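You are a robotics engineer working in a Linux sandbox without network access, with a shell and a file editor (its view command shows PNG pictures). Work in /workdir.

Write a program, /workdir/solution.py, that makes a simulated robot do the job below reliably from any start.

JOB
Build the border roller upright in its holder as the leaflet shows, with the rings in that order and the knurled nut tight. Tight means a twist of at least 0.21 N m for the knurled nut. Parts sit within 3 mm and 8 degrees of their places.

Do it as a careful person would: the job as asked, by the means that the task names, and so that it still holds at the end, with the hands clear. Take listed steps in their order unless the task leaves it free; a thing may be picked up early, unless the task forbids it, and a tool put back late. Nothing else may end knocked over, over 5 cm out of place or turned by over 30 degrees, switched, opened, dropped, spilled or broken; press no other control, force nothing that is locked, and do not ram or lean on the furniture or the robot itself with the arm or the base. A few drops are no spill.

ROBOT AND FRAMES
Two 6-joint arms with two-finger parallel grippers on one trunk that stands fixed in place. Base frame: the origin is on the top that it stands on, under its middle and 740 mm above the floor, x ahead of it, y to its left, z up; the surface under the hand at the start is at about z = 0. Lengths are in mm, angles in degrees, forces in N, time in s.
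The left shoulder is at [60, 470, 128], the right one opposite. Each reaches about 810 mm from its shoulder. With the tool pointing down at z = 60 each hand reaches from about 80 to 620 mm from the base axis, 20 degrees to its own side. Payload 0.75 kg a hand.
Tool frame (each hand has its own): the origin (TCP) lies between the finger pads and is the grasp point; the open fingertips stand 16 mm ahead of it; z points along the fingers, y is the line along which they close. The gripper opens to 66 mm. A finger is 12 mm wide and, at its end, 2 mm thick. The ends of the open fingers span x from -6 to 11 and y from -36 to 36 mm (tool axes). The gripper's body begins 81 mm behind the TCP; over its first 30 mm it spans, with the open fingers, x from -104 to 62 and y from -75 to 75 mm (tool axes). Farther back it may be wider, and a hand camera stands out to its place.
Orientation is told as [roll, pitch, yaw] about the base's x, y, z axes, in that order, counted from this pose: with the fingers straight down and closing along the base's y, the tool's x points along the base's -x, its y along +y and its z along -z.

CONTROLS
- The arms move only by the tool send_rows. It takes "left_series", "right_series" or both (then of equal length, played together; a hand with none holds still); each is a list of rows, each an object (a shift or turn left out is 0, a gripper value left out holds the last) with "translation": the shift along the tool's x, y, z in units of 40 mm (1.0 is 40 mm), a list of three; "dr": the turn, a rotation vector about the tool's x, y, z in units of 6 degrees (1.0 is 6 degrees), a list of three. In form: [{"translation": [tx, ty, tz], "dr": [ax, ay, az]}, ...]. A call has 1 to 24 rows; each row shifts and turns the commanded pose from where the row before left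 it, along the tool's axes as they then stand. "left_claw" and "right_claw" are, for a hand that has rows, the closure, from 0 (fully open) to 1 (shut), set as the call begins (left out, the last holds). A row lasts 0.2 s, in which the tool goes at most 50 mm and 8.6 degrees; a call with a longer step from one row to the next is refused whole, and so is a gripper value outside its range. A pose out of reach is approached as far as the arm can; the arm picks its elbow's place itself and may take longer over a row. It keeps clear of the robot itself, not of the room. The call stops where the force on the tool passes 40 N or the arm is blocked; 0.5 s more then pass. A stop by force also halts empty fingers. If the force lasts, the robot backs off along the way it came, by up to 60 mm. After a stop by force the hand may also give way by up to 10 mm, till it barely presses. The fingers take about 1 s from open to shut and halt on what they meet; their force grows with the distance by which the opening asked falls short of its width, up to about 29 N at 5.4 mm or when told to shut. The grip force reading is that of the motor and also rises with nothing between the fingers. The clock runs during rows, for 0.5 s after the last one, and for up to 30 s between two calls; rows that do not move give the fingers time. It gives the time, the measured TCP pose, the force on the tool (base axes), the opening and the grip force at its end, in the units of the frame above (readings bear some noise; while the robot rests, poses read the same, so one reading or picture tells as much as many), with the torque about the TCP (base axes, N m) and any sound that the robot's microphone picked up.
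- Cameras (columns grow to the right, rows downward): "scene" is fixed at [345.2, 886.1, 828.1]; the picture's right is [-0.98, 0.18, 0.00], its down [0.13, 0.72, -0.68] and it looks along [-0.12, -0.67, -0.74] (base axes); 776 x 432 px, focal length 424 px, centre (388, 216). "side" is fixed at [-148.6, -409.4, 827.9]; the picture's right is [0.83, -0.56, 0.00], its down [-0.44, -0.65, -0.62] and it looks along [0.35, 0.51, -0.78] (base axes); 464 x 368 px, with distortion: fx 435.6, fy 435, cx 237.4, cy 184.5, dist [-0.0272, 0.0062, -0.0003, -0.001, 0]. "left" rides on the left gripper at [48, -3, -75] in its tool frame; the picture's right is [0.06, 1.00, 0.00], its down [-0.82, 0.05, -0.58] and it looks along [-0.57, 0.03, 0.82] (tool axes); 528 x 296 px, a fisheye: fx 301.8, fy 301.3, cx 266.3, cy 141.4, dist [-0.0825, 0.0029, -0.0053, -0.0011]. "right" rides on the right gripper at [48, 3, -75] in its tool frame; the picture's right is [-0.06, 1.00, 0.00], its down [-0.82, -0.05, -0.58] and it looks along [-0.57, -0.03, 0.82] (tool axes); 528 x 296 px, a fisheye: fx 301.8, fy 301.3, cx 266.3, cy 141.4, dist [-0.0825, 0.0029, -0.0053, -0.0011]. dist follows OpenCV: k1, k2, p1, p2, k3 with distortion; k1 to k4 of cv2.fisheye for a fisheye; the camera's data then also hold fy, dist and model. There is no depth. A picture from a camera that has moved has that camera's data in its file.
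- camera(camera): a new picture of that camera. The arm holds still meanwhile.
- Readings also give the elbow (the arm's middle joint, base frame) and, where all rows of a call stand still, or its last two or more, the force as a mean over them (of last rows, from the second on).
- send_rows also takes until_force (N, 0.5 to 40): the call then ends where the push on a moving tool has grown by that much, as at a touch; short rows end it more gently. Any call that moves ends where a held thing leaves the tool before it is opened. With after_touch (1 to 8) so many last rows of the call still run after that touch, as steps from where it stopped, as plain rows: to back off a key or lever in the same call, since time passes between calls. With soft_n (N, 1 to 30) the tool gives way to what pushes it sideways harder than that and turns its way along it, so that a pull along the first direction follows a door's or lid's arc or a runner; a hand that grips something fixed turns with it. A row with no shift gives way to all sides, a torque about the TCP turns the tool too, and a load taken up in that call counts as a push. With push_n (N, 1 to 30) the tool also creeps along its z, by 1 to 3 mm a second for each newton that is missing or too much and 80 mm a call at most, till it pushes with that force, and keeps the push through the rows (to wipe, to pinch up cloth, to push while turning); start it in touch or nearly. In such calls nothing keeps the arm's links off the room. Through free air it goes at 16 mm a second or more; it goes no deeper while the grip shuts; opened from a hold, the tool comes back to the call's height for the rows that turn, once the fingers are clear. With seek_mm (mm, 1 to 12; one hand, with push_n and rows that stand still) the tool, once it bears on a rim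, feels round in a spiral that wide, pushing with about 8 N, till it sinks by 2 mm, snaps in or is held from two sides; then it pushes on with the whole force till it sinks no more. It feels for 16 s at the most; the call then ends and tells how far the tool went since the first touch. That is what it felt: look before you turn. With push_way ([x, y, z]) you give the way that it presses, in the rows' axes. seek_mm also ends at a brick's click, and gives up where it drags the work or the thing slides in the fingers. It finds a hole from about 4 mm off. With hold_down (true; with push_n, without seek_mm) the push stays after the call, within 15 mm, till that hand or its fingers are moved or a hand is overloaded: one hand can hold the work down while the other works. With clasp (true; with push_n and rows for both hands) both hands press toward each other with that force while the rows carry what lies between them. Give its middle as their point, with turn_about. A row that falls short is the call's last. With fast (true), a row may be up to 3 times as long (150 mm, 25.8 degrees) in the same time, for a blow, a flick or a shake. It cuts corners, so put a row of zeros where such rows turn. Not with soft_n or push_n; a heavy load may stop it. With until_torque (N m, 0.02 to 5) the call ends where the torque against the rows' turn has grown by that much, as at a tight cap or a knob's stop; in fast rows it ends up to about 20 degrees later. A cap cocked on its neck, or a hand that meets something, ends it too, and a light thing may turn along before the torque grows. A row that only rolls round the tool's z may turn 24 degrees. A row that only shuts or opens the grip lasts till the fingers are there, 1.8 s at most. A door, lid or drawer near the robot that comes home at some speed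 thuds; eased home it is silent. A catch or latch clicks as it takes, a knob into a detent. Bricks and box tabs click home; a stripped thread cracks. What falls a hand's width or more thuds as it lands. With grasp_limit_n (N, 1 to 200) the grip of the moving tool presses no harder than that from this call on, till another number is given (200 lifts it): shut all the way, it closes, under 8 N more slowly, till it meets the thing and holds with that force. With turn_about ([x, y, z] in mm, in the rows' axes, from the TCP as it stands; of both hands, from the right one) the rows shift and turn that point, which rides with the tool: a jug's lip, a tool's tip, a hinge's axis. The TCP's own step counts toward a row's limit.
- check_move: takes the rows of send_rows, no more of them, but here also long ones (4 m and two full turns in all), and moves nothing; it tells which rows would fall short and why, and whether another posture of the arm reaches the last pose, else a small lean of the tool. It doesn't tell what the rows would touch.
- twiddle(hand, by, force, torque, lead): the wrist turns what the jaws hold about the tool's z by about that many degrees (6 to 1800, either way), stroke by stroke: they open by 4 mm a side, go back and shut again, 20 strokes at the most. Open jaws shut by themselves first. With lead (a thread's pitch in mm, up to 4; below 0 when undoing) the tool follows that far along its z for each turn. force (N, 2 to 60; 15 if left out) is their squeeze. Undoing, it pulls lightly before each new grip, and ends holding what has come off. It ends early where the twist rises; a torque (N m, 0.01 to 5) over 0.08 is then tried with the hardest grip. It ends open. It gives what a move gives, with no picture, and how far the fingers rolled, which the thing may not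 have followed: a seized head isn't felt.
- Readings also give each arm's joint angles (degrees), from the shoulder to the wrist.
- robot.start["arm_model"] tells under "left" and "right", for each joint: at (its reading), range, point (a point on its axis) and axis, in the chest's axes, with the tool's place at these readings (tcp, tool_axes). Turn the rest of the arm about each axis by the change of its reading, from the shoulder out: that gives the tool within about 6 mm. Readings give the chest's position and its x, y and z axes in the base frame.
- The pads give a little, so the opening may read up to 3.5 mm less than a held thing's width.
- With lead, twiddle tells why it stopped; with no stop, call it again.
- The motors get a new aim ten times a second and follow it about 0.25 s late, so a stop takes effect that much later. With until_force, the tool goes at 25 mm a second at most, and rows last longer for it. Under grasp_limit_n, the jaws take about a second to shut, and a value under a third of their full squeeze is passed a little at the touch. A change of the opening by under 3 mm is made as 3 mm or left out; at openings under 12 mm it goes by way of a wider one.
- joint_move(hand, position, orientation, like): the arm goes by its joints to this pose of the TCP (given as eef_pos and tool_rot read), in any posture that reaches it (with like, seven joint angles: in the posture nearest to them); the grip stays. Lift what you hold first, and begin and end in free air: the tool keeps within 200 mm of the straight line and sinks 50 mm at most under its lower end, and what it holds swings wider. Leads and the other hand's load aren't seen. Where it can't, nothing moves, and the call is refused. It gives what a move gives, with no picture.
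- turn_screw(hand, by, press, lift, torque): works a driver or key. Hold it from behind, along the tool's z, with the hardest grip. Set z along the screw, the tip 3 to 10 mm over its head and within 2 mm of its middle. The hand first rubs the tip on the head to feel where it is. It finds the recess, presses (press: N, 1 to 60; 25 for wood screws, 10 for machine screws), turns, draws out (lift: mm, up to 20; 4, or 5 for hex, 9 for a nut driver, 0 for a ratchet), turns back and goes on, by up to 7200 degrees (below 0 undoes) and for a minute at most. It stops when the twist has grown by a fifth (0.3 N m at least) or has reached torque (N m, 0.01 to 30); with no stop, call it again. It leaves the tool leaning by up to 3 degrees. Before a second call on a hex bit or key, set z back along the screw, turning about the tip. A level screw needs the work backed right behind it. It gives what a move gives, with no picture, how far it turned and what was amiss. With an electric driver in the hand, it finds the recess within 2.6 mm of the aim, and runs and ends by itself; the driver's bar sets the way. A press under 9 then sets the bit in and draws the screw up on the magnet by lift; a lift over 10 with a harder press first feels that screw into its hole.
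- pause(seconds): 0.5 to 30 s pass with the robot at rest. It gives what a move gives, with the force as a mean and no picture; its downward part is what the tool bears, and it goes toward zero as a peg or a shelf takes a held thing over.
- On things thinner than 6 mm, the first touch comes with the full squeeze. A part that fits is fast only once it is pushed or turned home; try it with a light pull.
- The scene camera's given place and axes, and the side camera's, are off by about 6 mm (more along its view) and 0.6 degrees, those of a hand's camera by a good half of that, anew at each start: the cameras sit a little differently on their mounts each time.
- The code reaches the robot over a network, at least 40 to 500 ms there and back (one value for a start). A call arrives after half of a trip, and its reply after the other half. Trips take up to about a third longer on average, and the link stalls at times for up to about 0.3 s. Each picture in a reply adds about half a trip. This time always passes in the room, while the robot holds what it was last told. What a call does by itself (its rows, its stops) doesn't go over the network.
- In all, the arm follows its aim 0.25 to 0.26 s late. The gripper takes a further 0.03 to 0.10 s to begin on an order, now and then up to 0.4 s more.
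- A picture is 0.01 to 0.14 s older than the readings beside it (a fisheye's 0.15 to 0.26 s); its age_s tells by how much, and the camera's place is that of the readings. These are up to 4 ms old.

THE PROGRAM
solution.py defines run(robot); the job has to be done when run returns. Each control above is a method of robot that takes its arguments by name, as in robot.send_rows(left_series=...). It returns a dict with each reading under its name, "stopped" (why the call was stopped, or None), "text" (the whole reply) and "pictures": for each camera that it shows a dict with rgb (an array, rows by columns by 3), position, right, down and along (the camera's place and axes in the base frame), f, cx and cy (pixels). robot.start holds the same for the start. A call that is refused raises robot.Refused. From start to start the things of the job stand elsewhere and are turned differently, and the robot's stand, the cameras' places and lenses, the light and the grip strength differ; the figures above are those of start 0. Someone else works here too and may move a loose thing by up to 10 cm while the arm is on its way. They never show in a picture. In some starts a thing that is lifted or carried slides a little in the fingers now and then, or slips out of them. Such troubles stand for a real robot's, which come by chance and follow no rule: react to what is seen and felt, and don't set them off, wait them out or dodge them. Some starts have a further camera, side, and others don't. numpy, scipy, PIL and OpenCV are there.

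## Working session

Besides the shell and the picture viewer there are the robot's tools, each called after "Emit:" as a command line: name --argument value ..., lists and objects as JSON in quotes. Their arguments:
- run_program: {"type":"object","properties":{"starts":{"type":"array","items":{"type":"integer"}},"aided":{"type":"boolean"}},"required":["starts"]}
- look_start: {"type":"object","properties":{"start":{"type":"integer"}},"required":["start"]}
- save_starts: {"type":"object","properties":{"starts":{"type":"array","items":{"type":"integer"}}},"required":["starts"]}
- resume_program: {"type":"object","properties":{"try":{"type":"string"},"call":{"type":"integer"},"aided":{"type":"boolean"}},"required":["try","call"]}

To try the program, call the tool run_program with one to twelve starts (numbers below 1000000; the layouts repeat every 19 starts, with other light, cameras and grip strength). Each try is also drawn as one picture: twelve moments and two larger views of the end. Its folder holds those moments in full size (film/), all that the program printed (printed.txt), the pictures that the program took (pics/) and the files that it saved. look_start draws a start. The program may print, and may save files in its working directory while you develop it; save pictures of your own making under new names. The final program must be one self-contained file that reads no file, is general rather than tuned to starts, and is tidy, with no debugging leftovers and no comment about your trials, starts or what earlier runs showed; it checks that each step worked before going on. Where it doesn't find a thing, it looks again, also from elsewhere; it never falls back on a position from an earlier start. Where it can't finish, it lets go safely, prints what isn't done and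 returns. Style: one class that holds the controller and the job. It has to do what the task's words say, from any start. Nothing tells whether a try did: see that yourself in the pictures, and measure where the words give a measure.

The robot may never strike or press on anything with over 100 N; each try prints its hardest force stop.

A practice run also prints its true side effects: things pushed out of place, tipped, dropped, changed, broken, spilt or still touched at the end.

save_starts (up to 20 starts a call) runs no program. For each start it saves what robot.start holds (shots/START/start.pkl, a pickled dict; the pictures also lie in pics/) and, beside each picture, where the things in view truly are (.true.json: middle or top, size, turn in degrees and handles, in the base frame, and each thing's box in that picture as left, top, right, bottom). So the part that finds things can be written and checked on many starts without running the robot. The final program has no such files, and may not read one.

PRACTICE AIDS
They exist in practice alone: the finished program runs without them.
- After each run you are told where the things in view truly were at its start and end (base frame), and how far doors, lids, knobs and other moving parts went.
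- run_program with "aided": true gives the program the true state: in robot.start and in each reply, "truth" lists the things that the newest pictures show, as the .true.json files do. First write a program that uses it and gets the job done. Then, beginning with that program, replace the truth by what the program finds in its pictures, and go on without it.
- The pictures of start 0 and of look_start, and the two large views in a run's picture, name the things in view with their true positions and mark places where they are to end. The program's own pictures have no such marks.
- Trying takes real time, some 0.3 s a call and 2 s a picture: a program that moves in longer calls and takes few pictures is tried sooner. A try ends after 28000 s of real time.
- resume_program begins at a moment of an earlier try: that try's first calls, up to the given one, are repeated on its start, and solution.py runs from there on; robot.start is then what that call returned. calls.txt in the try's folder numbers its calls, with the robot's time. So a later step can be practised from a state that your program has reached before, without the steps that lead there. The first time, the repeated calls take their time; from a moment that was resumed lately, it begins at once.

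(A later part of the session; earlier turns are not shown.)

```bash
cd /workdir; sed -n 1,200p solution.py
```

```text
"""Builds the border roller on its spindle in the holder, as the leaflet shows.

The hand cameras survey the table, and views of the holder calibrate both arms.
Every part is looked at again before it is gripped, measured in the fingers,
threaded on the spindle and checked there.  Lengths are in mm, angles in degrees.
"""
from contextlib import suppress
from itertools import product
from types import SimpleNamespace

import cv2
import numpy as np
from scipy.ndimage import maximum_filter
from scipy.optimize import least_squares
from scipy.spatial.transform import Rotation

UP = np.array([0.0, 0.0, 1.0])
DOWN = np.diag([-1.0, 1.0, -1.0])  # the tool's axes with the fingers straight down

# The arms.
UPPER_ARM, FOREARM, HAND, CRANK = 305.85, 300.0, 199.74, 11.227
JOINT_LOW = np.array([-170.0, -95.0, 21.0, -168.0, 14.0, -168.0])
JOINT_HIGH = np.array([170.0, 66.0, 163.0, 168.0, 121.0, 168.0])
JOINT_WEIGHTS = np.array([2, 2, 2, 1.5, 1.5, 0.6])
PARKED = np.array([0.0, -35.0, 105.0, 0.0, 105.0, 0.0])
SURVEY = np.array([
    [-10, 0, 70, 0, 100, 160], [30, -15, 85, 0, 100, 160], [30, -15, 85, 0, 115, 45],
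    [50, 15, 55, 0, 115, 0], [50, 0, 70, 0, 115, -45], [50, 0, 70, 0, 100, -160],
    [30, -15, 85, 0, 100, -160], [40, 0, 70, 0, 115, 0], [0, -15, 85, 0, 115, 45]], float)
FULL_OPENING = 66.0
HOVER = 6.0  # the gap under a load while it is lined up
RING_GRIP = 8.0  # newtons; the rubber rings squash under more
TOUCH = 12.0  # newtons of upward force that show the tool to bear on something
RELAY_COST = 5.0
SEEN = 0.45  # the least share of a thing's outline that a picture has to bear out
TIGHT = 0.21  # N m that the nut has to bear
SNUG, FIRM = 0.15, 0.42  # N m on the wrist once the nut meets the end disc, and once it is home
ON_DISC = 42.0  # the opening at which the fingertips stand on the end disc, beside the nut
STROKE = 155.0  # how far the wrist turns either way while it works the nut
PAD = np.array([2.0, 0.0, 12.0])  # the point between the fingertips that a grip centres on

# Balls (x, y, z, radius) that fill a finger, from its pad outward, and the gripper's body.
FINGER_BALLS = np.array([
    [1, 2, 12, 4], [5, 2, 12, 4], [2, 4, 2, 8], [-6, 8, -12, 9], [8, 8, -12, 9], [-12, 13, -28, 12],
    [12, 13, -28, 12], [-14, 18, -46, 16], [14, 18, -46, 16], [-7, 18, -64, 15], [7, 18, -64, 15]], float)
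BODY_BALLS = np.array(
    [[x, y, -93, 14] for x in (-8, 8) for y in range(-66, 67, 22)]
    + [[52, 0, -82, 14], [32, 0, -87, 10], [-50, 0, -122, 15], [-12, 0, -115, 34], [-12, 0, -155, 38]]
    + [[x, y, -116, 25] for x in (-102, -78) for y in (-8, 8)], float)


def turn(axis, angle):
    """Rotation matrices about the x, y or z axis (0, 1, 2), for any array of angles."""
    angle = np.radians(angle)
    i, j = (axis + 1) % 3, (axis + 2) % 3
    out = np.zeros(np.shape(angle) + (3, 3))
    out[..., axis, axis] = 1
    out[..., i, i] = out[..., j, j] = np.cos(angle)
    out[..., j, i] = np.sin(angle)
    out[..., i, j] = -np.sin(angle)
    return out


def from_vector(vector):
    return Rotation.from_rotvec(vector, degrees=True).as_matrix()


def to_vector(axes):
    return Rotation.from_matrix(axes).as_rotvec(degrees=True)


def apply(axes, vector):
    return np.einsum("...ij,...j->...i", axes, vector)


def norm(vector):
    return np.linalg.norm(vector, axis=-1)


def unit(vector):
    return vector / (norm(vector)[..., None] + 1e-12)


def heading(vector):
    return np.degrees(np.arctan2(vector[..., 1], vector[..., 0]))


def lean(axis):
    """The angle between a unit vector and the vertical."""
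    return np.degrees(np.arccos(np.clip(np.abs(axis[..., 2]), 0, 1)))


def without(things, *dropped):
    return [thing for thing in things if not any(thing is other for other in dropped)]


def forward(side, joints):
    """The TCP (from the shoulder), the tool's axes and the elbow for these joint angles."""
    swing, shoulder, elbow, roll, pitch, spin = np.moveaxis(joints, -1, 0)
    plane = turn(2, side * swing)
    forearm = plane @ turn(1, shoulder + elbow)
    axes = forearm @ turn(2, side * roll) @ turn(1, pitch) @ turn(2, side * spin)
    bend = UPPER_ARM * (plane @ turn(1, shoulder + CRANK))[..., 2]
    return bend + FOREARM * forearm[..., 2] + HAND * axes[..., 2], axes, bend


def inverse(side, tcp, axes):
    """Joint angles for a TCP given from the shoulder; the arm is stretched where it is too far."""
    wrist = tcp - HAND * axes[..., 2]
    span = norm(wrist)
    rise = np.degrees(np.arccos(wrist[..., 2] / span))
    spread = (UPPER_ARM ** 2 - FOREARM ** 2) / span
    upper = rise - np.degrees(np.arccos(np.clip((span + spread) / (2 * UPPER_ARM), -1, 1)))
    lower = rise + np.degrees(np.arccos(np.clip((span - spread) / (2 * FOREARM), -1, 1)))
    local = turn(1, -lower) @ turn(2, -heading(wrist)) @ axes
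    return np.stack([
        side * heading(wrist), upper - CRANK, lower - upper + CRANK, side * heading(local[..., 2]),
        np.degrees(np.arccos(np.clip(local[..., 2, 2], -1, 1))),
        side * np.degrees(np.arctan2(local[..., 2, 1], -local[..., 2, 0]))], -1)


def within_limits(joints):
    return ((joints >= JOINT_LOW) & (joints <= JOINT_HIGH)).all(-1)


def cramp(joints):
    """How near the joints are to their limits: 0 well clear of them, and 1 for each that is at one."""
    edge = np.minimum(joints - JOINT_LOW, JOINT_HIGH - joints)
    return (np.maximum(1 - edge / [8, 8, 22, 15, 12, 15], 0) ** 2).sum(-1)


def typical_lag(joints):
    """How far each joint rests from its command, after moving down (row 0) or up (row 1) its range."""
    level = np.sin(np.radians(joints[1] + joints[2]))
    reach = (UPPER_ARM * np.sin(np.radians(joints[1] + CRANK)) + FOREARM * level) / 400
    sag = np.array([0, reach - 0.13, 0.46 * level, 0, 0, 0])
    return sag + np.outer([1, -1], [0.15, 0.62 * reach + 0.06, 0.33, 0.13, 0.15, 0.12])


def eased(length, step):
    """Fractions of a way that starts and ends gently, in strides of at most `step`."""
    count = int(np.ceil(length / step)) + 2
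    strides = np.minimum(np.minimum(np.arange(count), np.arange(count)[::-1]) + 1, 3)
    return np.cumsum(strides) / strides.sum()


def rows_between(tcp, axes, goal, goal_axes):
    """Rows of send_rows that lead straight from one commanded pose to the next."""
    twist = to_vector(axes.T @ goal_axes)
    if norm(goal - tcp) + norm(twist[:2]) < 1e-4:
        count = int(abs(twist[2]) // 23) + 1
        return [{"dr": [0.0, 0.0, twist[2] / count / 6]}] * count
    count = int(max(norm(goal - tcp) // 48, norm(twist) // 8.3)) + 1
    return [{"translation": ((axes @ from_vector(twist * i / count)).T @ (goal - tcp) / count / 40).tolist(),
             "dr": (twist / count / 6).tolist()} for i in range(count)]


def distance_to(things, points):
    return np.min([solid(points) for thing in things for solid in thing.solids], axis=0)


def post(place, radius, top):
    """Distance function of an upright cylinder that stands on the table."""
    def distance(points):
        out, over = norm(points[..., :2] - place[:2]) - radius, points[..., 2] - top
        return np.where((out > 0) & (over > 0), np.hypot(out, over), np.maximum(out, over))
    return distance


def rod(start, end, radius):
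    """Distance function of a rod with round ends."""
    def distance(points):
        along = np.clip((points - start) @ (end - start) / norm(end - start) ** 2, 0, 1)
        return norm(points - start - along[..., None] * (end - start)) - radius
    return distance


def slab(middle, axes, half):
    """Distance function of a box."""
    def distance(points):
        out = np.abs((points - middle) @ axes) - half
        return norm(np.maximum(out, 0)) + np.minimum(out.max(-1), 0)
    return distance


# ------------------------------------------------------------------ pictures

LENS_PLACE = np.array([48.0, 3.0, -74.5])  # on the right hand; the left one is its mirror image
# Expected errors of six joint readings, the shoulder's place, and the camera's place and turn on its mount.
FIT_SPREAD = np.array([1.5, 1.5, 1.5, 2.5, 2.5, 2.5, 4, 4, 4, 3, 3, 5, 0.4, 0.4, 0.4])
WORK_AREA = np.array([[-80.0, -620.0], [700.0, 720.0]])
SEARCH_PLACES = np.array([[x, y, 0.0] for x in (190, 430) for y in (-560, -330, -110, 110, 330, 560)])
UNKNOWN_TOP = 170.0  # the height of the tallest thing that may stand where nothing has been seen yet


def bend_angle(lens, angle):
    square = angle * angle
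    k1, k2, k3, k4 = lens["dist"]
    return 1 + square * (k1 + square * (k2 + square * (k3 + square * k4)))
```

```bash
cd /workdir; sed -n 560,1025p solution.py
```

```text
    """Turns a part's axes to its square hole; gives how plainly that shows."""
    local = plane(around(np.zeros(2), 14), part.height - 0.5, 0.5)
    field = edge_field(views, local @ part.axes.T + part.place)[0][norm(local[..., :2]) < 13]
    moment = (field * field).mean()
    part.axes = part.axes @ turn(2, np.angle(moment, deg=True) / 4)
    return abs(moment)


def in_sight(place, views, most=6):
    """The nearest pictures in which a place is not hidden by the fingers."""
    showing = [view for view in views if sample(view.clear, project(view, place[None, None]))[0, 0] > 0.99]
    return sorted(showing, key=lambda view: norm(eye(view)[0] - place))[:most]


def spot_parts(views, area, floor=0.0):
    """The rings, spacers, end discs and the nut that lie flat on the table or a higher floor, the surest first."""
    step = 2.0
    found = []
    for height, kinds in ((11, ("end disc", "spacer", "nut")), (16, ("blue ring",))):
        grid = plane(area, floor + height, step)
        field = edge_field(views, grid)[0]
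        for kind in kinds:
            score = match_outline(field, *circle(SIZES[kind][0], 0, 120)[:2], step)
            for cell in peaks(score, 0.25, 11, 14):
                part = new_part(kind, grid[cell] - height * UP, np.eye(3))
                showing = in_sight(part.place, views)
                names = [name for name in names_for(face_colour(part, showing)) if SIZES[name] == SIZES[kind]]
                if names:
                    part = new_part(names[0], part.place, part.axes)
                    part.score = snap(part, showing, FLAT, (4, 2.5)) + score[cell]
                    holed = kind == "nut" or read_hole(part, showing) > 0.022
                    if part.score > (1.15 if holed else 1.55):
                        found.append(part)
    found.sort(key=lambda part: -part.score)
    return [part for i, part in enumerate(found) if all(norm(part.place - other.place) > 28 for other in found[:i])]


def fit_leaning(part, views):
    """The part lying as it was found, or leaning on something if the pictures bear that out far better."""
    showing = in_sight(part.place, views)
    fits = [(support(part, showing) + 0.15, part)]
    if fits[0][0] < 1 and len(showing) > 2:
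        for axes in turn(2, np.arange(0, 360, 60)) @ turn(1, 22):
            leaning = new_part(part.name, part.place + 10 * UP - part.height * (axes[:, 2] - UP), axes)
            fits.append((snap(leaning, showing, LEANING, (6, 4, 2.5)), leaning))
    return max(fits, key=lambda fit: fit[0] if fit[0] > 0.8 else 0)[1]


def spot_on_edge(views, area, taken):
    """The parts that stand on their edges, clear of the things in `taken`, with their top faces toward the robot."""
    step = 2.0
    grid = plane(area, 20, step)
    images, seen = (np.array(column) for column in zip(*(from_above(view, grid) for view in views)))
    filled = (~seen | (norm(images - 1) > 0.3)).all(0) & (seen.sum(0) > 2) & (distance_to(taken, grid - 7 * UP) > 6)
    count, labels = cv2.connectedComponents(filled.astype(np.uint8))
    found = []
    for blob in (labels == label for label in range(1, count)):
        if 150 < blob.sum() * step ** 2 < 3000:
            middle, fits = grid[blob].mean(0) * [1, 1, 0], []
            showing = in_sight(middle + 20 * UP, views)
            for name, yaw in product(names_for(np.median(images[seen & blob], axis=0)), range(-90, 90, 15)):
                part = new_part(name, middle, turn(2, heading(-middle) + yaw) @ turn(1, 90))
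                part.place = middle + part.width / 2 * UP - part.height / 2 * part.axes[:, 2]
                fits.append((snap(part, showing, ON_EDGE), part))
            score, part = max(fits, key=lambda fit: fit[0], default=(0, None))
            if part and score > (0.7 if part.name == "nut" else 0.79):
                read_hole(part, showing)
                found.append(part)
    return found


def fit_spindle(place, axes, views, freedom):
    """The spindle fitted from a rough pose, in whichever turn about its length suits the pictures best."""
    tries = [new_spindle(place, axes @ turn(2, roll)) for roll in (0, 22, 45, 68)]
    for spindle in tries:
        spindle.score = snap(spindle, views, freedom, (5, 3, 2))
    return max(tries, key=lambda spindle: spindle.score)


def standing_spindles(views, area, taken):
    """Fits of a spindle that stands on the bare table, clear of the things in `taken`, found by its collar."""
    step = 2.0
    grid = plane(area, COLLAR_HIGH - 1, step)
    field, colours, weights = edge_field(views, grid)
    apart = distance_to(taken, grid * [1, 1, 0])
    halo = np.abs(norm(plane(around(np.zeros(2), 50), 0, step)) - 35) < 12
    strange = correlate((weights > 0) & (apart > 12) & ~like_table(colours), halo / halo.sum())
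    score = match_outline(field, *circle(COLLAR - 0.5, 0, 80)[:2], step) * (apart > 4) * (strange < 0.15)
    return [fit_spindle(grid[cell] * [1, 1, 0], np.eye(3), in_sight(grid[cell] + 50 * UP, views), UPRIGHT)
            for cell in peaks(score, 0.15, 11, 4)]


def lying_spindles(views, area, taken):
    """Fits of a spindle that lies on the table or across something low, found by the two edges of its bar."""
    step, yaws = 2.0, turn(2, np.arange(0, 180, 3))
    points, tangents, _ = (part[np.r_[50:100, 150:200]] for part in rectangle(50, BAR, 0, 50, 1))
    found = []
    for height in (14, 22, 32):
        grid = plane(area, height, step)
        field = edge_field(views, grid)[0]
        clear = distance_to(taken, grid) > 2
        scores = np.array([match_outline(field, points @ axes.T, tangents @ axes.T, step) for axes in yaws]) * clear
        for cell, way in product(peaks(scores.max(0), 0.3, 41, 3), (90, -90)):
            axes = yaws[scores[:, cell[0], cell[1]].argmax()] @ turn(1, way)
            showing = in_sight(grid[cell], views, 8)
            spindle = new_spindle(grid[cell] - BAR * UP - 80 * axes[:, 2], axes)
            snap(spindle, showing, (10, 10, 0, 10, 10, 10), (4, 2.5))
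            slid = [new_spindle(spindle.place + slide * spindle.axes[:, 2], spindle.axes)
                    for slide in range(-40, 41, 4)]
            spindle = max(slid, key=lambda spindle: support(spindle, showing))
            spindle.score = snap(spindle, showing, ANY_WAY, (4, 2.5))
            found.append(spindle)
    return found


def spot_spindle(views, area, taken):
    """A list of the spindle where the pictures show it best, or an empty one."""
    def believable(spindle):
        axis = spindle.place + spindle.balls[:, :3] @ spindle.axes.T
        return spindle.score > 0.62 and min(distance_to(taken, axis).min(), axis[:, 2].min()) > 3.5

    found = list(filter(believable, standing_spindles(views, area, taken)))
    if all(spindle.score < 0.75 for spindle in found):
        found += filter(believable, lying_spindles(views, area, taken))
    return sorted(found, key=lambda spindle: spindle.score)[-1:]


def best_match(field, grid, outline, yaws, weight=None):
    """The score, place and axes at which a level outline suits an edge field best."""
    best = (-1.0, None, None)
    for axes in turn(2, np.array(yaws)):
        score = match_outline(field, outline[0] @ axes.T, outline[1] @ axes.T, grid[1, 0, 0] - grid[0, 0, 0])
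        score = score * weight(axes) if weight else score
        if score.max() > best[0]:
            best = (score.max(), grid[np.unravel_index(score.argmax(), score.shape)] * [1, 1, 0], axes)
    return best


def spot_leaflet(views):
    """The leaflet's slanted stand, found by its lower edge with the pale paper behind it; None if it does not show."""
    step = 4.0
    grid = plane(WORK_AREA, 3, step)
    field, colours, _ = edge_field(views, grid)
    paper = np.clip((colours.min(-1) - 1.05) * 8, 0, 1)
    local = plane(around(np.zeros(2), 250), 0, step)

    def paper_behind(axes):
        depth, run = np.moveaxis((local @ axes)[..., :2], -1, 0)
        band = (depth > 0) & (depth < 24) & (np.abs(run) < LEAFLET_HALF)
        return correlate(paper, band / band.sum())

    edge = np.outer(np.linspace(-LEAFLET_HALF, LEAFLET_HALF, 200), [0, 1, 0]), np.tile([0.0, 1.0, 0.0], (200, 1))
    score, place, axes = best_match(field, grid, edge, np.arange(-45, 45, 1.5), paper_behind)
    if score < 0.12:
        return None
    slanted = axes @ turn(1, LEAFLET_SLANT)
    return SimpleNamespace(place=place, axes=slanted, solids=[
        slab(place + slanted @ [60, 0, 150], slanted, np.array([64, LEAFLET_HALF + 6, 156])),
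        slab(place + axes @ [120, 0, 20], axes, np.array([90, LEAFLET_HALF + 6, 20]))])


def spot_clutter(views, known):
    """The wooden block, and whatever else that is large and pale or coloured, taken as tall as a bottle."""
    step = 3.0
    grid = plane(WORK_AREA, BLOCK_TOP, step)
    field, colours, _ = edge_field(views, grid)
    wooden = colours[..., 0] > 1.3 * colours[..., 2]
    share = correlate(wooden, np.full((17, 17), 1 / 289))
    score, place, axes = best_match(field, grid, rectangle(BLOCK, BLOCK, 0, 30), range(0, 90, 5), lambda _: share)
    solids = [slab(place, axes, np.array([BLOCK + 1, BLOCK + 1, BLOCK_TOP - 2]))] if score > 0.25 else []
    apart = np.min([solid(grid * [1, 1, 0]) for solid in solids + [s for thing in known for s in thing.solids]], axis=0)
    level = colours.mean(-1)
    coloured = (np.ptp(colours, axis=-1) > 0.2 * level) & (colours.max(-1) > 0.5)
    strange = (coloured | (level > 1.27)) & (apart > 25)
    for operation, size in ((cv2.MORPH_OPEN, 2), (cv2.MORPH_CLOSE, 13), (cv2.MORPH_OPEN, 9)):
        strange = cv2.morphologyEx(strange.astype(np.uint8), operation, np.ones((size, size)))
    _, labels, boxes, _ = cv2.connectedComponentsWithStats(strange)
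    large = (labels > 0) & (boxes[:, 2:4].max(1) * step > 78)[labels]
    large[:-14] |= (large & coloured)[14:]  # a bottle's coloured shoulder shows behind its foot
    gap = cv2.distanceTransform((~large).astype(np.uint8), cv2.DIST_L2, 5) * step - 12

    def distance(points):
        cells = np.clip(np.round((points[..., :2] - WORK_AREA[0]) / step).astype(int), 0, np.array(gap.shape) - 1)
        return np.hypot(np.clip(gap[cells[..., 0], cells[..., 1]], 0, 999), np.maximum(points[..., 2] - BOTTLE_TOP, 0))

    return SimpleNamespace(solids=solids + [distance])


class RollerBuilder:
    """The controller of both arms and the job."""

    def __init__(self, robot):
        self.robot = robot
        self.arms = [self.describe_arm(name, side) for name, side in (("left", -1), ("right", 1))]
        self.now = None
        self.take_readings(robot.start)
        for arm in self.arms:
            arm.aim = arm.read
        self.holder = self.spindle = None
        self.fixtures = []
        self.loose = []
        self.stack = []
        self.last_seen = {}

    def describe_arm(self, name, side):
        """An arm's state: `aim` is its command, and `fit` its calibration (see `camera_pose`)."""
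        start = self.robot.start
        picture = start["pictures"][name]
        axes = Rotation.from_euler("xyz", start[name + "_tool_rot"], degrees=True).as_matrix() @ DOWN
        return SimpleNamespace(
            name=name, side=side, shoulder=np.add(start["chest position"], start["arm_model"][name]["point"][1]),
            lens={key: picture[key] for key in ("f", "fy", "cx", "cy", "dist")},
            mount=axes.T @ np.stack([picture["right"], picture["down"], picture["along"]], 1),
            fit=np.zeros(15), aim=None, rising=np.zeros(6, int), extra_lag=np.zeros((2, 6)),
            read=None, opening=FULL_OPENING, held=None, grip=None, sight=None)

    # ---------------------------------------------------------------- moving

    def take_readings(self, reply):
        self.now = reply
        for arm in self.arms:
            axes = Rotation.from_euler("xyz", reply[arm.name + "_tool_rot"], degrees=True).as_matrix() @ DOWN
            arm.read = inverse(arm.side, reply[arm.name + "_eef_pos"] - arm.shoulder, axes)
            arm.opening = reply[arm.name + "_opening"]
        return reply

    def send(self, arm, rows, claw=None, **options):
        if claw is not None:
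            options[arm.name + "_claw"] = float(np.clip(claw, 0, 1))
        return self.take_readings(self.robot.send_rows(**{arm.name + "_series": rows}, **options))

    @staticmethod
    def joints(arm):
        """The arm's calibrated joint angles."""
        return arm.read + arm.fit[:6]

    def pose(self, arm, joints=None):
        """The true TCP and tool axes, now or at the given calibrated joint angles."""
        tcp, axes, _ = forward(arm.side, self.joints(arm) if joints is None else joints)
        return tcp + arm.shoulder + arm.fit[6:9], axes

    @staticmethod
    def solve(arm, tcp, axes):
        return inverse(arm.side, tcp - arm.shoulder - arm.fit[6:9], axes)

    @staticmethod
    def lag(arm, read):
        return (typical_lag(read) + arm.extra_lag)[arm.rising, np.arange(6)]

    def synchronise(self, arm):
        """Gives the arm an absolute command where it stands, so that its command is known again."""
        aim = arm.read - typical_lag(arm.read).mean(0)
        tcp, axes, _ = forward(arm.side, aim)
        try:
            self.take_readings(self.robot.joint_move(
                hand=arm.name, position=(tcp + arm.shoulder).tolist(), like=np.insert(aim, 2, 0).tolist(),
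                orientation=Rotation.from_matrix(axes @ DOWN).as_euler("xyz", degrees=True).tolist()))
        except self.robot.Refused:
            return
        arm.aim, arm.extra_lag = aim, np.zeros((2, 6))

    def follow(self, arm, path, free=True, **options):
        """Runs through calibrated joint angles, leading each joint by its friction; tells why it stopped, if so.

        What a joint is off by after a move through `free` air corrects the lead that it gets from then on.
        """
        began = last = arm.read
        aims = []
        for read in path - arm.fit[:6]:
            moving = np.abs(read - last) > 0.02
            arm.rising = np.where(moving, read > last, arm.rising).astype(int)
            last = np.where(moving, read, last)
            if not aims and len(path) > 1:
                aims.append(began - self.lag(arm, began))
            aims.append(read - self.lag(arm, read))
        stopped = self.command(arm, *forward(arm.side, np.array(aims))[:2], **options)
        if free and not stopped:
            miss = np.clip(arm.read - last, -0.8, 0.8) * (last != began)
            gain = np.where(np.arange(2)[:, None] == arm.rising, 0.65, 0.45)
            arm.extra_lag = np.clip(arm.extra_lag + gain * miss, -2, 2)
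        return stopped

    def command(self, arm, tcps, axes, **options):
        """Takes the arm's command through poses that are given from its shoulder; tells why it stopped, if so."""
        poses = [forward(arm.side, arm.aim)[:2], *zip(tcps, axes)]
        rows = [row for a, b in zip(poses, poses[1:]) for row in rows_between(*a, *b)]
        for first in range(0, len(rows), 24):
            stopped = self.send(arm, rows[first:first + 24], **options)["stopped"]
            if stopped:
                arm.aim = arm.read
                return stopped
        arm.aim = inverse(arm.side, *poses[-1])
        return None

    def line(self, arm, tcp, axes, step=12.0, **options):
        """Moves the tool straight to a true pose."""
        start, start_axes = self.pose(arm)
        twist = to_vector(start_axes.T @ axes)
        share = eased(max(norm(tcp - start), 5 * norm(twist)), step)[:, None]
        return self.follow(arm, self.solve(arm, start + share * (tcp - start), start_axes @ from_vector(share * twist)),
                           **options)

    def settle(self, arm, tcp, axes, sideways, upward=3.5):
        """Works off the error that friction left over, in free air, till it is within the given bounds."""
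        goal = self.solve(arm, tcp, axes)
        for count in range(8):
            now = self.joints(arm)
            miss = self.pose(arm)[0] - tcp
            if norm(miss / [sideways, sideways, upward]) < 1 and np.abs(goal - now).max() < 1.2:
                return
            if count % 3 == 2 and np.abs(goal - now)[2:5].max() > 1.2:  # more than friction: the command has strayed
                self.synchronise(arm)
            if self.follow(arm, np.where(np.abs(goal - now) > [0.06, 0.15, 0.12, 0.15, 0.15, 0.5], goal, now)[None]):
                return

    def shift(self, arm, steps, twists=0.0, about=np.zeros(3), **options):
        """Takes the command on through offsets, and through turns about an upright line at `about` from the TCP."""
        tcp, axes, _ = forward(arm.side, arm.aim)
        turns = turn(2, np.broadcast_to(twists, len(steps)))
        return self.command(arm, tcp + steps + about - turns @ about, turns @ axes, **options)

    def roll(self, arm, angle):
        """Turns the wrist alone, the way that tightens a nut."""
        aims = arm.aim + np.outer([0.5, 1], [0, 0, 0, 0, 0, arm.side * angle])
        return self.command(arm, *forward(arm.side, aims)[:2])

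    def upward_force(self, arm):
        return self.now[arm.name + "_ft_force"][2]

    def lower(self, arm, tcp, axes, press=8.0, step=5.0):
        """Brings the tool down to a pose, pressing on by up to `press` mm; gives the height that it stays above it."""
        stopped = self.line(arm, tcp, axes, step, free=False)
        while (short := self.pose(arm)[0][2] - tcp[2]) > 1 and press > 0:
            if stopped or self.upward_force(arm) > TOUCH:
                break
            stopped = self.shift(arm, -min(short, press, 6) * UP[None])
            press -= np.clip(short, 4, 6)
        return short

    def creep(self, arm, tcp, free):
        """Lowers the tool to a point, or to a light touch on the way; gives the height that it stays above the point.

        Only the elbow and wrist move, in short steps, since the shoulder's friction would throw the tool off its line.
        Down to `free` above the point nothing can be touched, so the push there is the elbow's own friction.
        """
        friction = 5.0
        for _ in range(int(self.pose(arm)[0][2] - tcp[2]) + 6):
            miss = tcp - self.pose(arm)[0]
            effects = self.pose(arm, self.joints(arm) + np.eye(6)[2:5])[0] - self.pose(arm)[0]
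            push = unit(effects[2] - effects[0]) @ self.now[arm.name + "_ft_force"]
            if -miss[2] > free:
                friction = max(friction, push)
            if miss[2] > 0 or push > friction + 2.5:
                break
            change = np.r_[0, 0, np.linalg.solve(effects.T, np.r_[0.4 * miss[:2], -1.2]), 0]
            change[np.abs(change) < 0.06] = 0
            lag = self.lag(arm, arm.read)
            arm.rising = np.where(change != 0, change > 0, arm.rising).astype(int)
            if self.command(arm, *forward(arm.side, [arm.aim + change + lag - self.lag(arm, arm.read)])[:2]):
                break
        return self.pose(arm)[0][2] - tcp[2]

    def set_opening(self, arm, width, **options):
        return self.send(arm, [{}], claw=1 - width / FULL_OPENING, **options)

    # ---------------------------------------------------------------- keeping clear

    def balls(self, arm, joints, opening=None):
        """Middles and radii of balls that fill the hand and forearm: as they are now, or empty with this opening."""
        finger = FINGER_BALLS + [0, (opening or arm.opening) / 2, 0, 0]
        local = np.vstack([finger, finger * [1, -1, 1, 1], BODY_BALLS])
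        if arm.held and not opening:
            load = arm.held.balls
            local = np.vstack([local, np.c_[(load[:, :3] - arm.grip[0]) @ arm.grip[1], load[:, 3]]])
        tcp, axes, elbow = forward(arm.side, joints)
        wrist = tcp - HAND * axes[..., 2]
        link = wrist[..., None, :] + np.linspace(0, 1, 6)[:, None] * (elbow - wrist)[..., None, :]
        middles = np.concatenate([tcp[..., None, :] + local[:, :3] @ np.swapaxes(axes, -1, -2), link], -2)
        return middles + arm.shoulder + arm.fit[6:9], np.r_[local[:, 3], np.full(6, 52.0)]

    def other(self, arm):
        return self.arms[arm is self.arms[0]]

    def obstacles(self, spare=()):
        """Distance functions of the robot's stand and of the things on the table, but for those in `spare`."""
        out = [post(np.array([-5.0, 0.0]), 55, 1000)]
        for arm in self.arms:
            out += [post(arm.shoulder, 113, 40), post(arm.shoulder, 82, 170)]
        things = without(self.fixtures + self.stack + self.loose, *spare)
        return out + [solid for thing in things for solid in thing.solids]

    def clearance(self, arm, joints, opening=None, spare=(), floor=0.0, parked=False):
        """The least distance to the room and the other arm, as it stands or `parked`; below zero out of reach."""
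        out = np.full(len(joints), -100.0)
        usable = within_limits(joints - arm.fit[:6])
        middles, radii = self.balls(arm, joints[usable], opening)
        other = self.other(arm)
        tcp, axes, elbow = forward(other.side, PARKED if parked else self.joints(other))
        hand, wrist, elbow = other.shoulder + [tcp - 110 * axes[:, 2], tcp - HAND * axes[:, 2], elbow]
        distance = middles[..., 2] - np.where(radii < 10, floor, max(floor, 0))  # only fingertips and loads may touch
        links = [rod(hand, wrist, 130), rod(wrist, elbow, 60), rod(elbow, other.shoulder, 60)]
        for solid in self.obstacles(spare) + links:
            distance = np.minimum(distance, solid(middles))
        out[usable] = (distance - radii).min(-1)
        return out

    def raised(self, arm, joints, height):
        """The posture with the TCP lifted to a height, and drawn in as far as that needs."""
        tcp, axes, _ = forward(arm.side, joints)
        wrist = tcp - HAND * axes[:, 2] + max(height - tcp[2] - arm.shoulder[2], 0) * UP
        wrist[:2] *= min(1, np.sqrt(max(590 ** 2 - wrist[2] ** 2, 1)) / norm(wrist[:2]))
        return np.clip(inverse(arm.side, wrist + HAND * axes[:, 2], axes), JOINT_LOW + 5, JOINT_HIGH - 5)

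    def strides(self, arm, start, goal, step):
        tcps, axes, _ = forward(arm.side, np.linspace(start, goal, 9))
        twist = norm(to_vector(np.swapaxes(axes[:-1], 1, 2) @ axes[1:])).sum()
        share = eased(max(norm(np.diff(tcps, axis=0)).sum(), 5.5 * twist), step)
        return start + share[:, None] * (goal - start)

    def route(self, arm, goal):
        """Corners of a clear way through the joints to a posture, or None."""
        start = np.clip(self.joints(arm), JOINT_LOW + arm.fit[:6] + 0.01, JOINT_HIGH + arm.fit[:6] - 0.01)
        ends = np.array([start, goal])
        slack = np.minimum(self.clearance(arm, ends) - 2, 25)
        if slack[1] < -6:
            return None
        tcps = self.pose(arm, ends)[0]
        ways = [[]] + [[self.raised(arm, start, low), self.raised(arm, goal, high)]
                       for low, high in sorted(product((110, 170, 240, 310, 380), repeat=2), key=sum)]
        ways += [[way[0], PARKED + (way[0] + way[1]) / 2 * [swing, 0, 0, 0, 0, 1], way[1]]
                 for swing, way in product((1, 0.6), ways[1:])]
        best, least = None, np.inf
        for way in ways:
            corners = [start] + way + [goal]
            path = np.vstack([self.strides(arm, a, b, 14) for a, b in zip(corners, corners[1:])])
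            apart = norm(self.pose(arm, path)[0][:, None] - tcps)
            room = self.clearance(arm, path)
            short = (np.minimum((slack + 0.15 * apart).min(1), 25) - room).max()
            if short <= 0:
                return corners
            if short < least and (room > np.minimum((slack + 0.03 * apart).min(1), 10) - 2).all():
                best, least = corners, short
        return best

    def travel(self, arm, goal, step=40.0):
        """Goes to a posture by a clear way; tells whether it got there."""
        for _ in range(2):
            corners = self.route(arm, goal)
            if corners is None:
                return False
            stopped = self.follow(arm, np.vstack([self.strides(arm, a, b, step) for a, b in zip(corners, corners[1:])
                                                  if b is goal or np.abs(b - a).max() > 0.1]))
            if not stopped and np.abs(self.joints(arm) - goal).max() < 2.5:
                return True
            self.synchronise(arm)
            if arm.held and not self.holds(arm):
                break
        return False

    def park(self, arm):
        if np.abs(self.joints(arm) - PARKED).max() > 6:
            self.travel(arm, PARKED)

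    # ---------------------------------------------------------------- looking

    def photograph(self, arm):
```

```bash
cd /workdir; sed -n 1025,1440p solution.py
```

```text
    def photograph(self, arm):
        """A picture from a hand at rest, with the posture that it was taken in."""
        self.send(arm, [{}])
        picture = self.robot.camera(camera=arm.name)["pictures"][arm.name]
        return SimpleNamespace(arm=arm, read=arm.read, opening=arm.opening, rgb=picture["rgb"])

    def learn_sight(self, arm, views):
        """Learns which pixels the open fingers hide, the table's colour and the camera's grain."""
        pictures = np.array([cv2.blur(view.rgb, (3, 3)) for view in views], np.float32)
        brightest = np.sort(pictures.max(-1), axis=0)[-2]
        hidden = cv2.morphologyEx((brightest < 0.55 * np.percentile(brightest, 80)).astype(np.uint8),
                                  cv2.MORPH_OPEN, np.ones((3, 3)))
        clear = (cv2.dilate(hidden, np.ones((9, 9))) == 0).astype(np.float32)
        clear[:2] = clear[-2:] = clear[:, :2] = clear[:, -2:] = 0
        grid = plane(np.array([[80, -420], [420, 420]]), 0, 8)
        colours = []
        for view, picture in zip(views, pictures):
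            pixels = project(view, grid)
            colours.append(sample(picture, pixels)[sample(clear, pixels) > 0.99])
        arm.sight = SimpleNamespace(clear=clear, table=np.median(np.vstack(colours), axis=0))

    def develop(self, view):
        """Adds the colours as shares of the table's, the mask of the free pixels and the least telling contrast."""
        arm = view.arm
        image = cv2.GaussianBlur(view.rgb.astype(np.float32), (0, 0), 0.7) / arm.sight.table.astype(np.float32)
        view.clear = arm.sight.clear
        if view.opening < FULL_OPENING - 3:
            rays = pixel_rays(arm.lens, np.indices(image.shape[1::-1]).T.astype(float))
            rays = rays @ (arm.mount @ from_vector(arm.fit[12:])).T
            lens = LENS_PLACE * [1, arm.side, 1] + arm.mount @ arm.fit[9:12]
            view.clear = view.clear.copy()
            for ball, side in product(FINGER_BALLS + [0, view.opening / 2, 0, 0], (-1, 1)):
                offset = ball[:3] * [1, side, 1] - lens
                view.clear[rays @ offset > np.sqrt(offset @ offset - ball[3] ** 2)] = 0
        bare = like_table(image) & (view.clear > 0)
        if bare.mean() > 0.05:
            image /= np.median(image[bare], axis=0)
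        ripple = norm(image[:, 2:] - image[:, :-2])[view.clear[:, 1:-1] > 0]
        view.image, view.grain = image, max(0.03, 2.5 * np.percentile(ripple, 35))
        return view

    def look(self, arm):
        return self.develop(self.photograph(arm))

    def viewpoints(self, arm, target, distances, pitches, rolls=(0,), floor=20.0):
        """Clear postures in which the hand camera has the target between the open fingers, the nearest first."""
        yaw, pitch, roll, distance = np.array(list(product(range(0, 360, 15), pitches, rolls, distances)), float).T
        axes = turn(2, yaw) @ turn(1, pitch) @ turn(0, roll) @ DOWN
        gaze = arm.mount @ pixel_rays(arm.lens, np.array([arm.lens["cx"], 115]))
        options = self.solve(arm, target - apply(axes, LENS_PLACE * [1, arm.side, 1] + distance[:, None] * gaze), axes)
        options = options[(self.clearance(arm, options, FULL_OPENING, floor=floor, parked=True) > 30)
                          & (cramp(options - arm.fit[:6]) < 0.45)]
        return options[np.argsort(norm((options - self.joints(arm)) * JOINT_WEIGHTS))]

    def tour(self, arm, postures):
        """Pictures from those of the postures that the arm gets to."""
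        self.park(self.other(arm))
        return [self.photograph(arm) for joints in postures if self.travel(arm, joints)]

    def look_round(self, arm, options, count):
        """Pictures from the first of the postures and from those that differ most from it and from each other."""
        chosen = list(options[:1])
        while len(chosen) < min(count, len(options)):
            chosen.append(options[np.argmax(norm((options[:, None] - chosen) * JOINT_WEIGHTS).min(1))])
        return [self.develop(view) for view in self.tour(arm, sorted(chosen, key=lambda joints: joints[5]))]

    def find_holder(self, views):
        """Sets the holder where most pictures show it; tells whether any did."""
        spots = [spot for spot in (spot_holder(view, WORK_AREA, range(-90, 90, 12)) for view in views) if spot[0] > 0.3]
        if not spots:
            return False
        scores, places, yaws = (np.array(column) for column in zip(*spots))
        near = norm(places[:, None] - places) < 60
        weights = scores * near[np.argmax(near @ scores ** 2)]
        yaw = np.angle(weights @ np.exp(2j * np.radians(yaws)), deg=True) / 2
        self.holder = new_holder(weights @ places / weights.sum(), turn(2, yaw))
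        return True

    def calibrate(self, views):
        """Fits both arms' errors and the holder's pose to all pictures of the holder; tells whether that worked."""
        holder = self.holder
        corners = np.array(list(product((-40, 40), (-50, 50), (6,))), float)
        marks = []
        for view in views:
            yaws = heading(holder.axes[:, 0]) + np.arange(-12, 13, 3)
            score, place, yaw = spot_holder(view, around(holder.place, 150), yaws)
            if score > 0.3:
                pixels = project(view, corners @ turn(2, yaw).T + place)
                marks.append(SimpleNamespace(view=view, thing=holder, points=np.repeat(corners, 2, 0),
                                             pixels=np.repeat(pixels, 2, 0), across=np.tile(np.eye(2), (4, 1))))
        views = [mark.view for mark in marks]
        adjust(marks, [holder], CALIBRATING, 3.0, self.arms)
        for reach in (6, 4, 2.5, 2):
            adjust([find_edges(view, holder, reach) for view in views], [holder], CALIBRATING, reach / 4, self.arms)
        return all(sum(support(holder, [view]) > 0.6 for view in views if view.arm is arm) >= 5 for arm in self.arms)

    def refine(self, views):
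        """Improves the calibration with close pictures of the holder, and gives those pictures."""
        holder = self.holder
        views = [view for view in views if norm(eye(view)[0] - holder.place) < 450]
        close = [view for arm in self.arms for view in self.look_round(
            arm, self.viewpoints(arm, holder.place + 15 * UP, (140, 170, 200), (-15, 0, 15, 30, 45), (-20, 0, 20)), 4)]
        for reach in (6, 4):
            marks = [find_edges(view, holder, reach) for view in views + close]
            adjust(marks, [holder], CALIBRATING, reach / 4, self.arms)
        return close

    def level(self, views):
        """Fits the calibration to the holder and the loose parts together, which levels it all over the table."""
        parts = [thing for thing in self.loose if thing.name != "spindle"]
        pairs = [(view, self.holder) for view in views]
        pairs += [(view, part) for part in parts for view in in_sight(part.place, views, 5)]
        for reach in (4, 2.5):
            marks = [find_edges(view, thing, reach) for view, thing in pairs if norm(eye(view)[0] - thing.place) < 430]
            adjust([mark for mark in marks if len(mark.points) > 0.45 * mark.total], [self.holder] + parts, CALIBRATING,
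                   reach / 4, self.arms)

    def survey(self):
        """Calibrates the arms on the holder and maps the table."""
        unknown = SimpleNamespace(solids=[slab(np.zeros(3), np.eye(3), np.array([900, 900, UNKNOWN_TOP]))])
        self.fixtures = [unknown]
        for arm in self.arms:
            self.synchronise(arm)
        views = []
        for arm in self.arms:
            taken = self.tour(arm, SURVEY)
            self.learn_sight(arm, taken)
            views += [self.develop(view) for view in taken]
        for swing in (8, -8):
            if not self.find_holder(views):
                postures = SURVEY + [swing, 0, 0, 0, 0, 0]
                views += [self.develop(view) for arm in self.arms for view in self.tour(arm, postures)]
        if not self.holder:
            raise RuntimeError("the holder was not found")
        unknown.solids.append(slab(self.holder.place + [380, 0, 0], np.eye(3), np.array([150, 900, 275])))
        for count in (6, 9):
            for arm in self.arms[::-1]:
                views += self.look_round(arm, self.viewpoints(
                    arm, self.holder.place, (270, 310, 360), (-10, 5, 20, 35, 50, 65), (-25, 0, 25)), count)
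            if self.calibrate(views):
                break
        else:
            raise RuntimeError("the arms could not be calibrated on the holder")
        self.loose = spot_parts(views, WORK_AREA)
        leaflet = spot_leaflet(views) or SimpleNamespace(solids=unknown.solids[1:])
        sure = [part for part in self.loose if part.score > 1.4]
        self.fixtures = [self.holder, leaflet, spot_clutter(views, sure + [self.holder, leaflet])]
        self.loose = [part for part in self.loose if self.stands_free(part)]
        self.loose += spot_spindle(views, WORK_AREA, self.loose + self.fixtures)
        if self.find("spindle", []):
            self.level(views + self.refine(views))

    def stands_free(self, part):
        """Whether a part that was seen rests on something and is clear of all else, but for a spindle across it."""
        inside, beneath = part.place + np.outer([5, -6], part.axes[:, 2])
        lowest = part.place[2] - part.width / 2 * norm(part.axes[:2, 2])
        return (all(solid(inside) > 0 for solid in self.obstacles([part] + self.known("spindle")))
                and (abs(lowest) < 6 or distance_to(self.fixtures, beneath) < 0))

    def known(self, name):
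        return [thing for thing in self.loose if thing.name == name]

    def search(self, place):
        """Looks at the table round a place from above all that may stand there, and brings the map up to date."""
        arm = self.arms[int(place[1] < 0)]
        options = self.viewpoints(arm, place * [1, 1, 0], (290, 340), (0, 15, 30, 45), floor=UNKNOWN_TOP - 15)
        views = self.look_round(arm, options, 4)
        if not views:
            return
        area = around(place, 190)
        self.loose = [thing for thing in self.loose if np.abs(thing.place - place)[:2].max() > 160
                      or len(in_sight(thing.place, views)) < 2 or support(thing, in_sight(thing.place, views)) > SEEN]
        for floor in (0, PLATE_TOP, BLOCK_TOP):
            parts = [fit_leaning(part, views) for part in spot_parts(views, area, floor) if self.stands_free(part)]
            self.loose += [part for part in parts if self.stands_free(part)]
        for part in spot_on_edge(views, area, self.loose + self.fixtures + self.stack):
            turned_over = new_part(part.name, part.place + part.height * part.axes[:, 2], part.axes @ turn(0, 180))
            self.loose.append(min(part, turned_over, key=lambda either: self.plan([either], []).cost))
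        if not self.spindle:
            self.loose += spot_spindle(views, area, self.loose + self.fixtures)

    def find(self, name, shunned):
        """The loose things of a name, searched for from where one was seen last outward if need be.

        One at a place that `shunned` lists three times counts only when the whole table shows no other.
        """
        for place in sorted(SEARCH_PLACES, key=lambda place: norm(place - self.last_seen.get(name, self.holder.place))):
            things = [thing for thing in self.known(name) if sum(norm(thing.place - spot) < 10 for spot in shunned) < 3]
            if things:
                return things
            self.search(place)
        shunned.clear()
        return self.known(name)

    # ---------------------------------------------------------------- choosing grips

    @staticmethod
    def grips(thing):
        """Ways to hold a thing: the TCP and tool axes in the thing's own axes, and what each way costs."""
        if thing.name == "spindle":
            ways = np.array(list(product(range(0, 360, 90), range(-120, 121, 10), (55, 80, 100))), float)
            yaw, pitch, height = ways[(ways[:, 2] > 55) | (np.abs(ways[:, 1]) > 65)].T  # else the tip meets the palm
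            pointing_at_camera = (pitch > 15) & (pitch < 65)
            cost = np.abs(pitch) / 10 + np.abs(height - 80) / 20 + 8 * pointing_at_camera
        else:
            yaw, pitch = np.array(list(product(range(0, 360, 10), range(-60, 61, 10))), float).T
            height = (8.0 if "ring" in thing.name else 5.5) + np.abs(pitch) / 20
            cost = (pitch / 12) ** 2
        axes = turn(2, yaw) @ turn(1, pitch) @ DOWN
        pad = PAD * [thing.name != "nut", 1, 1]
        return height[:, None] * UP - axes @ pad, axes, cost

    @staticmethod
    def tool_pose(place, axes, grip):
        """Where the tool is when the thing that it holds with this grip has this pose."""
        return place + apply(axes, grip[0]), axes @ grip[1]

    def cost(self, arm, tcps, axes, opening, spare):
        """How awkward tool poses are for an arm: infinite where it lacks the room or the reach."""
        joints = self.solve(arm, tcps, axes)
        room = self.clearance(arm, joints, opening, spare, floor=-12, parked=True)
        return np.where(room > 2, 6 * np.maximum(1 - room / 20, 0) ** 2 + 4 * cramp(joints - arm.fit[:6]), np.inf)

    @staticmethod
    def standoff(thing):
        """How far the open hand stays back along its fingers before it closes in on a thing."""
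        return 95.0 if thing.name == "spindle" and lean(thing.axes[:, 2]) < 45 else 55.0

    @staticmethod
    def jaw_width(thing):
        return min(thing.width + 18, FULL_OPENING)

    def table_cost(self, arm, thing, grip, place, axes):
        """The cost of taking a thing up from a pose on the table, or of putting it down there."""
        tcps, tool = self.tool_pose(place, axes, grip)
        ways = [(tcps, self.jaw_width(thing)), (tcps - 25 * tool[..., 2], self.jaw_width(thing)),
                (tcps - self.standoff(thing) * tool[..., 2], FULL_OPENING), (tcps + 30 * UP, thing.width)]
        return np.max([self.cost(arm, tcp, tool, opening, [thing]) for tcp, opening in ways], axis=0)

    def stack_top(self):
        return SEAT + COLLAR_HIGH + sum(part.height for part in self.stack)

    def rim(self):
        """Where the next thing meets the roller: the holder's mouth, or the spindle's tip once that stands."""
        return self.spindle.place + STUD_TOP * UP if self.spindle else self.holder.place + BOSS_TOP * UP

    @staticmethod
    def alike(thing, axes):
        """The turns of a thing about its own axis that come to the same as `axes`."""
        return axes @ turn(2, np.arange(0, 360, 30 if thing.name == "nut" else 90))

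    def nut_lean(self, arm):
        """The least lean of the tool toward its shoulder that leaves the elbow well bent over the stud."""
        tcp = self.rim() + (HOVER + 18) * UP
        leans = from_vector(np.outer(np.arange(0, 3.1, 0.5), unit(np.cross(tcp - arm.shoulder, UP))))
        return leans[np.searchsorted(self.solve(arm, tcp, leans @ DOWN)[:-1, 2] - arm.fit[2], 31)]

    def goals(self, arm, thing):
        """The axes in which a thing may join the roller."""
        axes = (self.spindle or self.holder).axes
        return self.alike(thing, self.nut_lean(arm) @ axes if thing.name == "nut" else axes)

    def roller_cost(self, arm, thing, grip, axes):
        """The cost of bringing a thing to the roller with these grips."""
        if thing.name == "spindle":
            tcps, tool = self.tool_pose(self.holder.place + SEAT * UP, axes, grip)
            ways = [tcps, tcps + 40 * UP, tcps - 95 * tool[..., 2]]
            return np.max([self.cost(arm, tcp, tool, FULL_OPENING, [thing]) for tcp in ways], axis=0)
        tcps, tool = self.tool_pose(self.rim(), axes, grip)
        low = max(self.stack_top() - SEAT - STUD_TOP, -70)
        costs = [self.cost(arm, tcps + rise * UP, tool, FULL_OPENING, [thing]) for rise in (HOVER, low)]
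        if thing.name != "nut":
            return np.max(costs, axis=0)
        wound = arm.side * self.solve(arm, tcps, tool)[..., 5] + STROKE
        return np.where(lean(tool[..., 2]) < 7, np.max(costs, axis=0) + np.abs(wound - 15) / 30, np.inf)

    def onward_costs(self, arm, thing):
        """For each of a thing's grips, the least cost of bringing it to the roller with that."""
        tcps, tools, own = self.grips(thing)
        costs = [self.roller_cost(arm, thing, (tcps, tools), goal) for goal in self.goals(arm, thing)]
        return own + np.min(costs, axis=0)

    def free_poses(self, thing, axes):
        """Poses on the bare table with room round a thing, and their costs; a spindle lying as in `axes` stays so."""
        lying = thing.name == "spindle" and lean(axes[:, 2]) > 45
        axes = axes if lying else turn(2, heading(axes[:, 0]))
        spots = plane(np.array([[110, -320], [431, 321]]), 0, 40).reshape(-1, 3)
        turns = turn(2, np.arange(0, 360, 60)) @ axes
        spots, turns = np.repeat(spots, len(turns), 0), np.tile(turns, (len(spots), 1, 1))
        balls = apply(turns[:, None], thing.balls[:, :3] - thing.height / 2 * UP)
        sag = lying * ((balls[0, :, 2] - thing.balls[:, 3]).min() + thing.height / 2 * axes[2, 2])
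        places = spots - thing.height / 2 * turns[..., 2] * [1, 1, 0] - sag * UP
        room = np.min([solid((spots[:, None] + balls) * [1, 1, 0]) for solid in self.obstacles([thing])], axis=(0, 2))
        costs = np.maximum(70 - room, 0) / 15 + norm(spots - self.holder.place) / 300
        return places[room > 30], turns[room > 30], costs[room > 30]

    def relay_costs(self, arm, thing, costs, places, turns):
        """For poses on the table, the least cost of handling a thing there with one of its best grips, and which."""
        tcps, tools, _ = self.grips(thing)
        best, totals = [], [np.full(len(places), np.inf)]
        for i in np.argsort(costs):
            if len(best) < 6 and np.isfinite(costs[i]) and all(norm(tools[i] - tools[j]).max() > 0.3 for j in best):
                total = costs[i] + self.table_cost(arm, thing, (tcps[i], tools[i]), places, turns)
                if np.isfinite(total).any():
                    best.append(i)
                    totals.append(total)
        return np.min(totals, axis=0), np.array([0] + best)[np.argmin(totals, axis=0)]

    def plan(self, things, failures):
        """The least costly way to get one of the things to the roller: straight there, or by a relay on the table.

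        Grips like those of the ways that have failed cost extra.
        """
        ways, pickings = [], []
        onward = [self.onward_costs(arm, things[0]) for arm in self.arms]
        tcps, tools, _ = self.grips(things[0])
        for thing, (arm, rest) in product(things, zip(self.arms, onward)):
            picking = self.table_cost(arm, thing, (tcps, tools), thing.place, thing.axes)
            picking += sum(3.0 * (norm(thing.axes @ tools - way.tool).max(-1) < 0.65)
                           for way in failures if way.arm is arm)
            pickings.append((thing, arm, picking))
            i = np.argmin(picking + rest)
            ways.append(SimpleNamespace(cost=picking[i] + rest[i], thing=thing, arm=arm, grip=(tcps[i], tools[i]),
                                        relay=None))
        for thing, arm, picking in pickings if min(way.cost for way in ways) > RELAY_COST + 4 else ():
            if np.isfinite(picking.min()):
                places, turns, awkward = self.free_poses(thing, thing.axes)
                picking = picking + (lean((thing.axes @ tools)[..., 2]) / 20) ** 2
                first, grips = self.relay_costs(arm, thing, picking, places, turns)
                second = np.min([self.relay_costs(taker, thing, rest, places, turns)[0]
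                                 for taker, rest in zip(self.arms, onward)], axis=0)
                j = np.argmin(total := first + second + awkward + RELAY_COST)
                ways.append(SimpleNamespace(cost=total[j], thing=thing, arm=arm, grip=(tcps[grips[j]], tools[grips[j]]),
                                            relay=(places[j], turns[j])))
        return min(ways, key=lambda way: way.cost)

    # ---------------------------------------------------------------- handling

    def note_grip(self, arm, thing):
        """Takes note that the thing, in the pose that it has now, rides with the hand."""
        tcp, axes = self.pose(arm)
        arm.held, arm.grip = thing, ((tcp - thing.place) @ thing.axes, thing.axes.T @ axes)

    def carried(self, arm):
        """The place and axes that the hand has taken its load to."""
        tcp, tool = self.pose(arm)
        axes = tool @ arm.grip[1].T
        return tcp - axes @ arm.grip[0], axes

    @staticmethod
    def holds(arm):
        return arm.held is not None and -7 < arm.opening - arm.held.width < 3

    def on_spindle(self, thing):
        return bool(self.spindle) and norm((thing.place - self.spindle.place)[:2]) < BAR

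    def let_go(self, arm, width=FULL_OPENING):
        """Stops pressing, opens the fingers and gives what they held, in the pose that it was left in."""
        self.follow(arm, self.joints(arm)[None], free=False)
        thing = arm.held
        thing.place, thing.axes = self.carried(arm)
        self.last_seen[thing.name] = thing.place
        arm.held = None
        self.set_opening(arm, width)
        return thing

    def withdraw(self, arm, distance):
        """Draws the open hand back along its fingers, and opens it fully."""
        tcp, axes = self.pose(arm)
        self.line(arm, tcp - distance * axes[:, 2], axes)
        self.set_opening(arm, FULL_OPENING)

    def confirm(self, thing, view):
        """Corrects a loose thing's pose by a close picture; tells whether it is still there."""
        if thing.name == "spindle":
            freedom = (3, 3, 0, 0, 0, 5) if lean(thing.axes[:, 2]) < 5 else (2, 2, 3, 1, 1, 2)
            return snap(thing, [view], freedom, (7, 4, 2.5)) > 0.55
        score = snap_near(thing, [view], FLAT, SLIDES_ON_TABLE)
        if score < 0.55 or thing.name not in names_for(face_colour(thing, [view])):
            return False
        if thing.name != "nut":
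            read_hole(thing, [view])
        return True

    def pick(self, arm, thing, grip):
        """Takes a thing up from the table; tells whether the hand holds it."""
        self.park(self.other(arm))
        tcp, axes = self.tool_pose(thing.place, thing.axes, grip)
        standoff = self.standoff(thing)
        if not self.travel(arm, self.solve(arm, tcp - standoff * axes[:, 2], axes)):
            return False
        expected = self.last_seen[thing.name] = thing.place
        there = self.confirm(thing, self.look(arm))
        if there and norm(thing.place - expected) > 6:
            return False
        if there:
            tcp, axes = self.tool_pose(thing.place, thing.axes, grip)
            self.set_opening(arm, self.jaw_width(thing))
            self.line(arm, tcp - 20 * axes[:, 2], axes)
            self.settle(arm, tcp - 20 * axes[:, 2], axes, 1.5)
            if self.lower(arm, tcp, axes, 5) < 3.5:
                self.set_opening(arm, 0, grasp_limit_n=RING_GRIP if "ring" in thing.name else 200)
                self.send(arm, [{}] * 3)
                self.note_grip(arm, thing)
                if self.holds(arm):
                    self.loose = without(self.loose, thing)
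                    rise = SEAT + STUD_TOP + HOVER - thing.place[2] if self.on_spindle(thing) else 30
                    self.line(arm, tcp + rise * UP, axes, 8)
                    return self.measure_held(arm) > SEEN
                self.let_go(arm, self.jaw_width(thing))
            self.withdraw(arm, standoff)
        self.loose = without(self.loose, thing)
        self.search(expected)
        return False

    def measure_held(self, arm):
```

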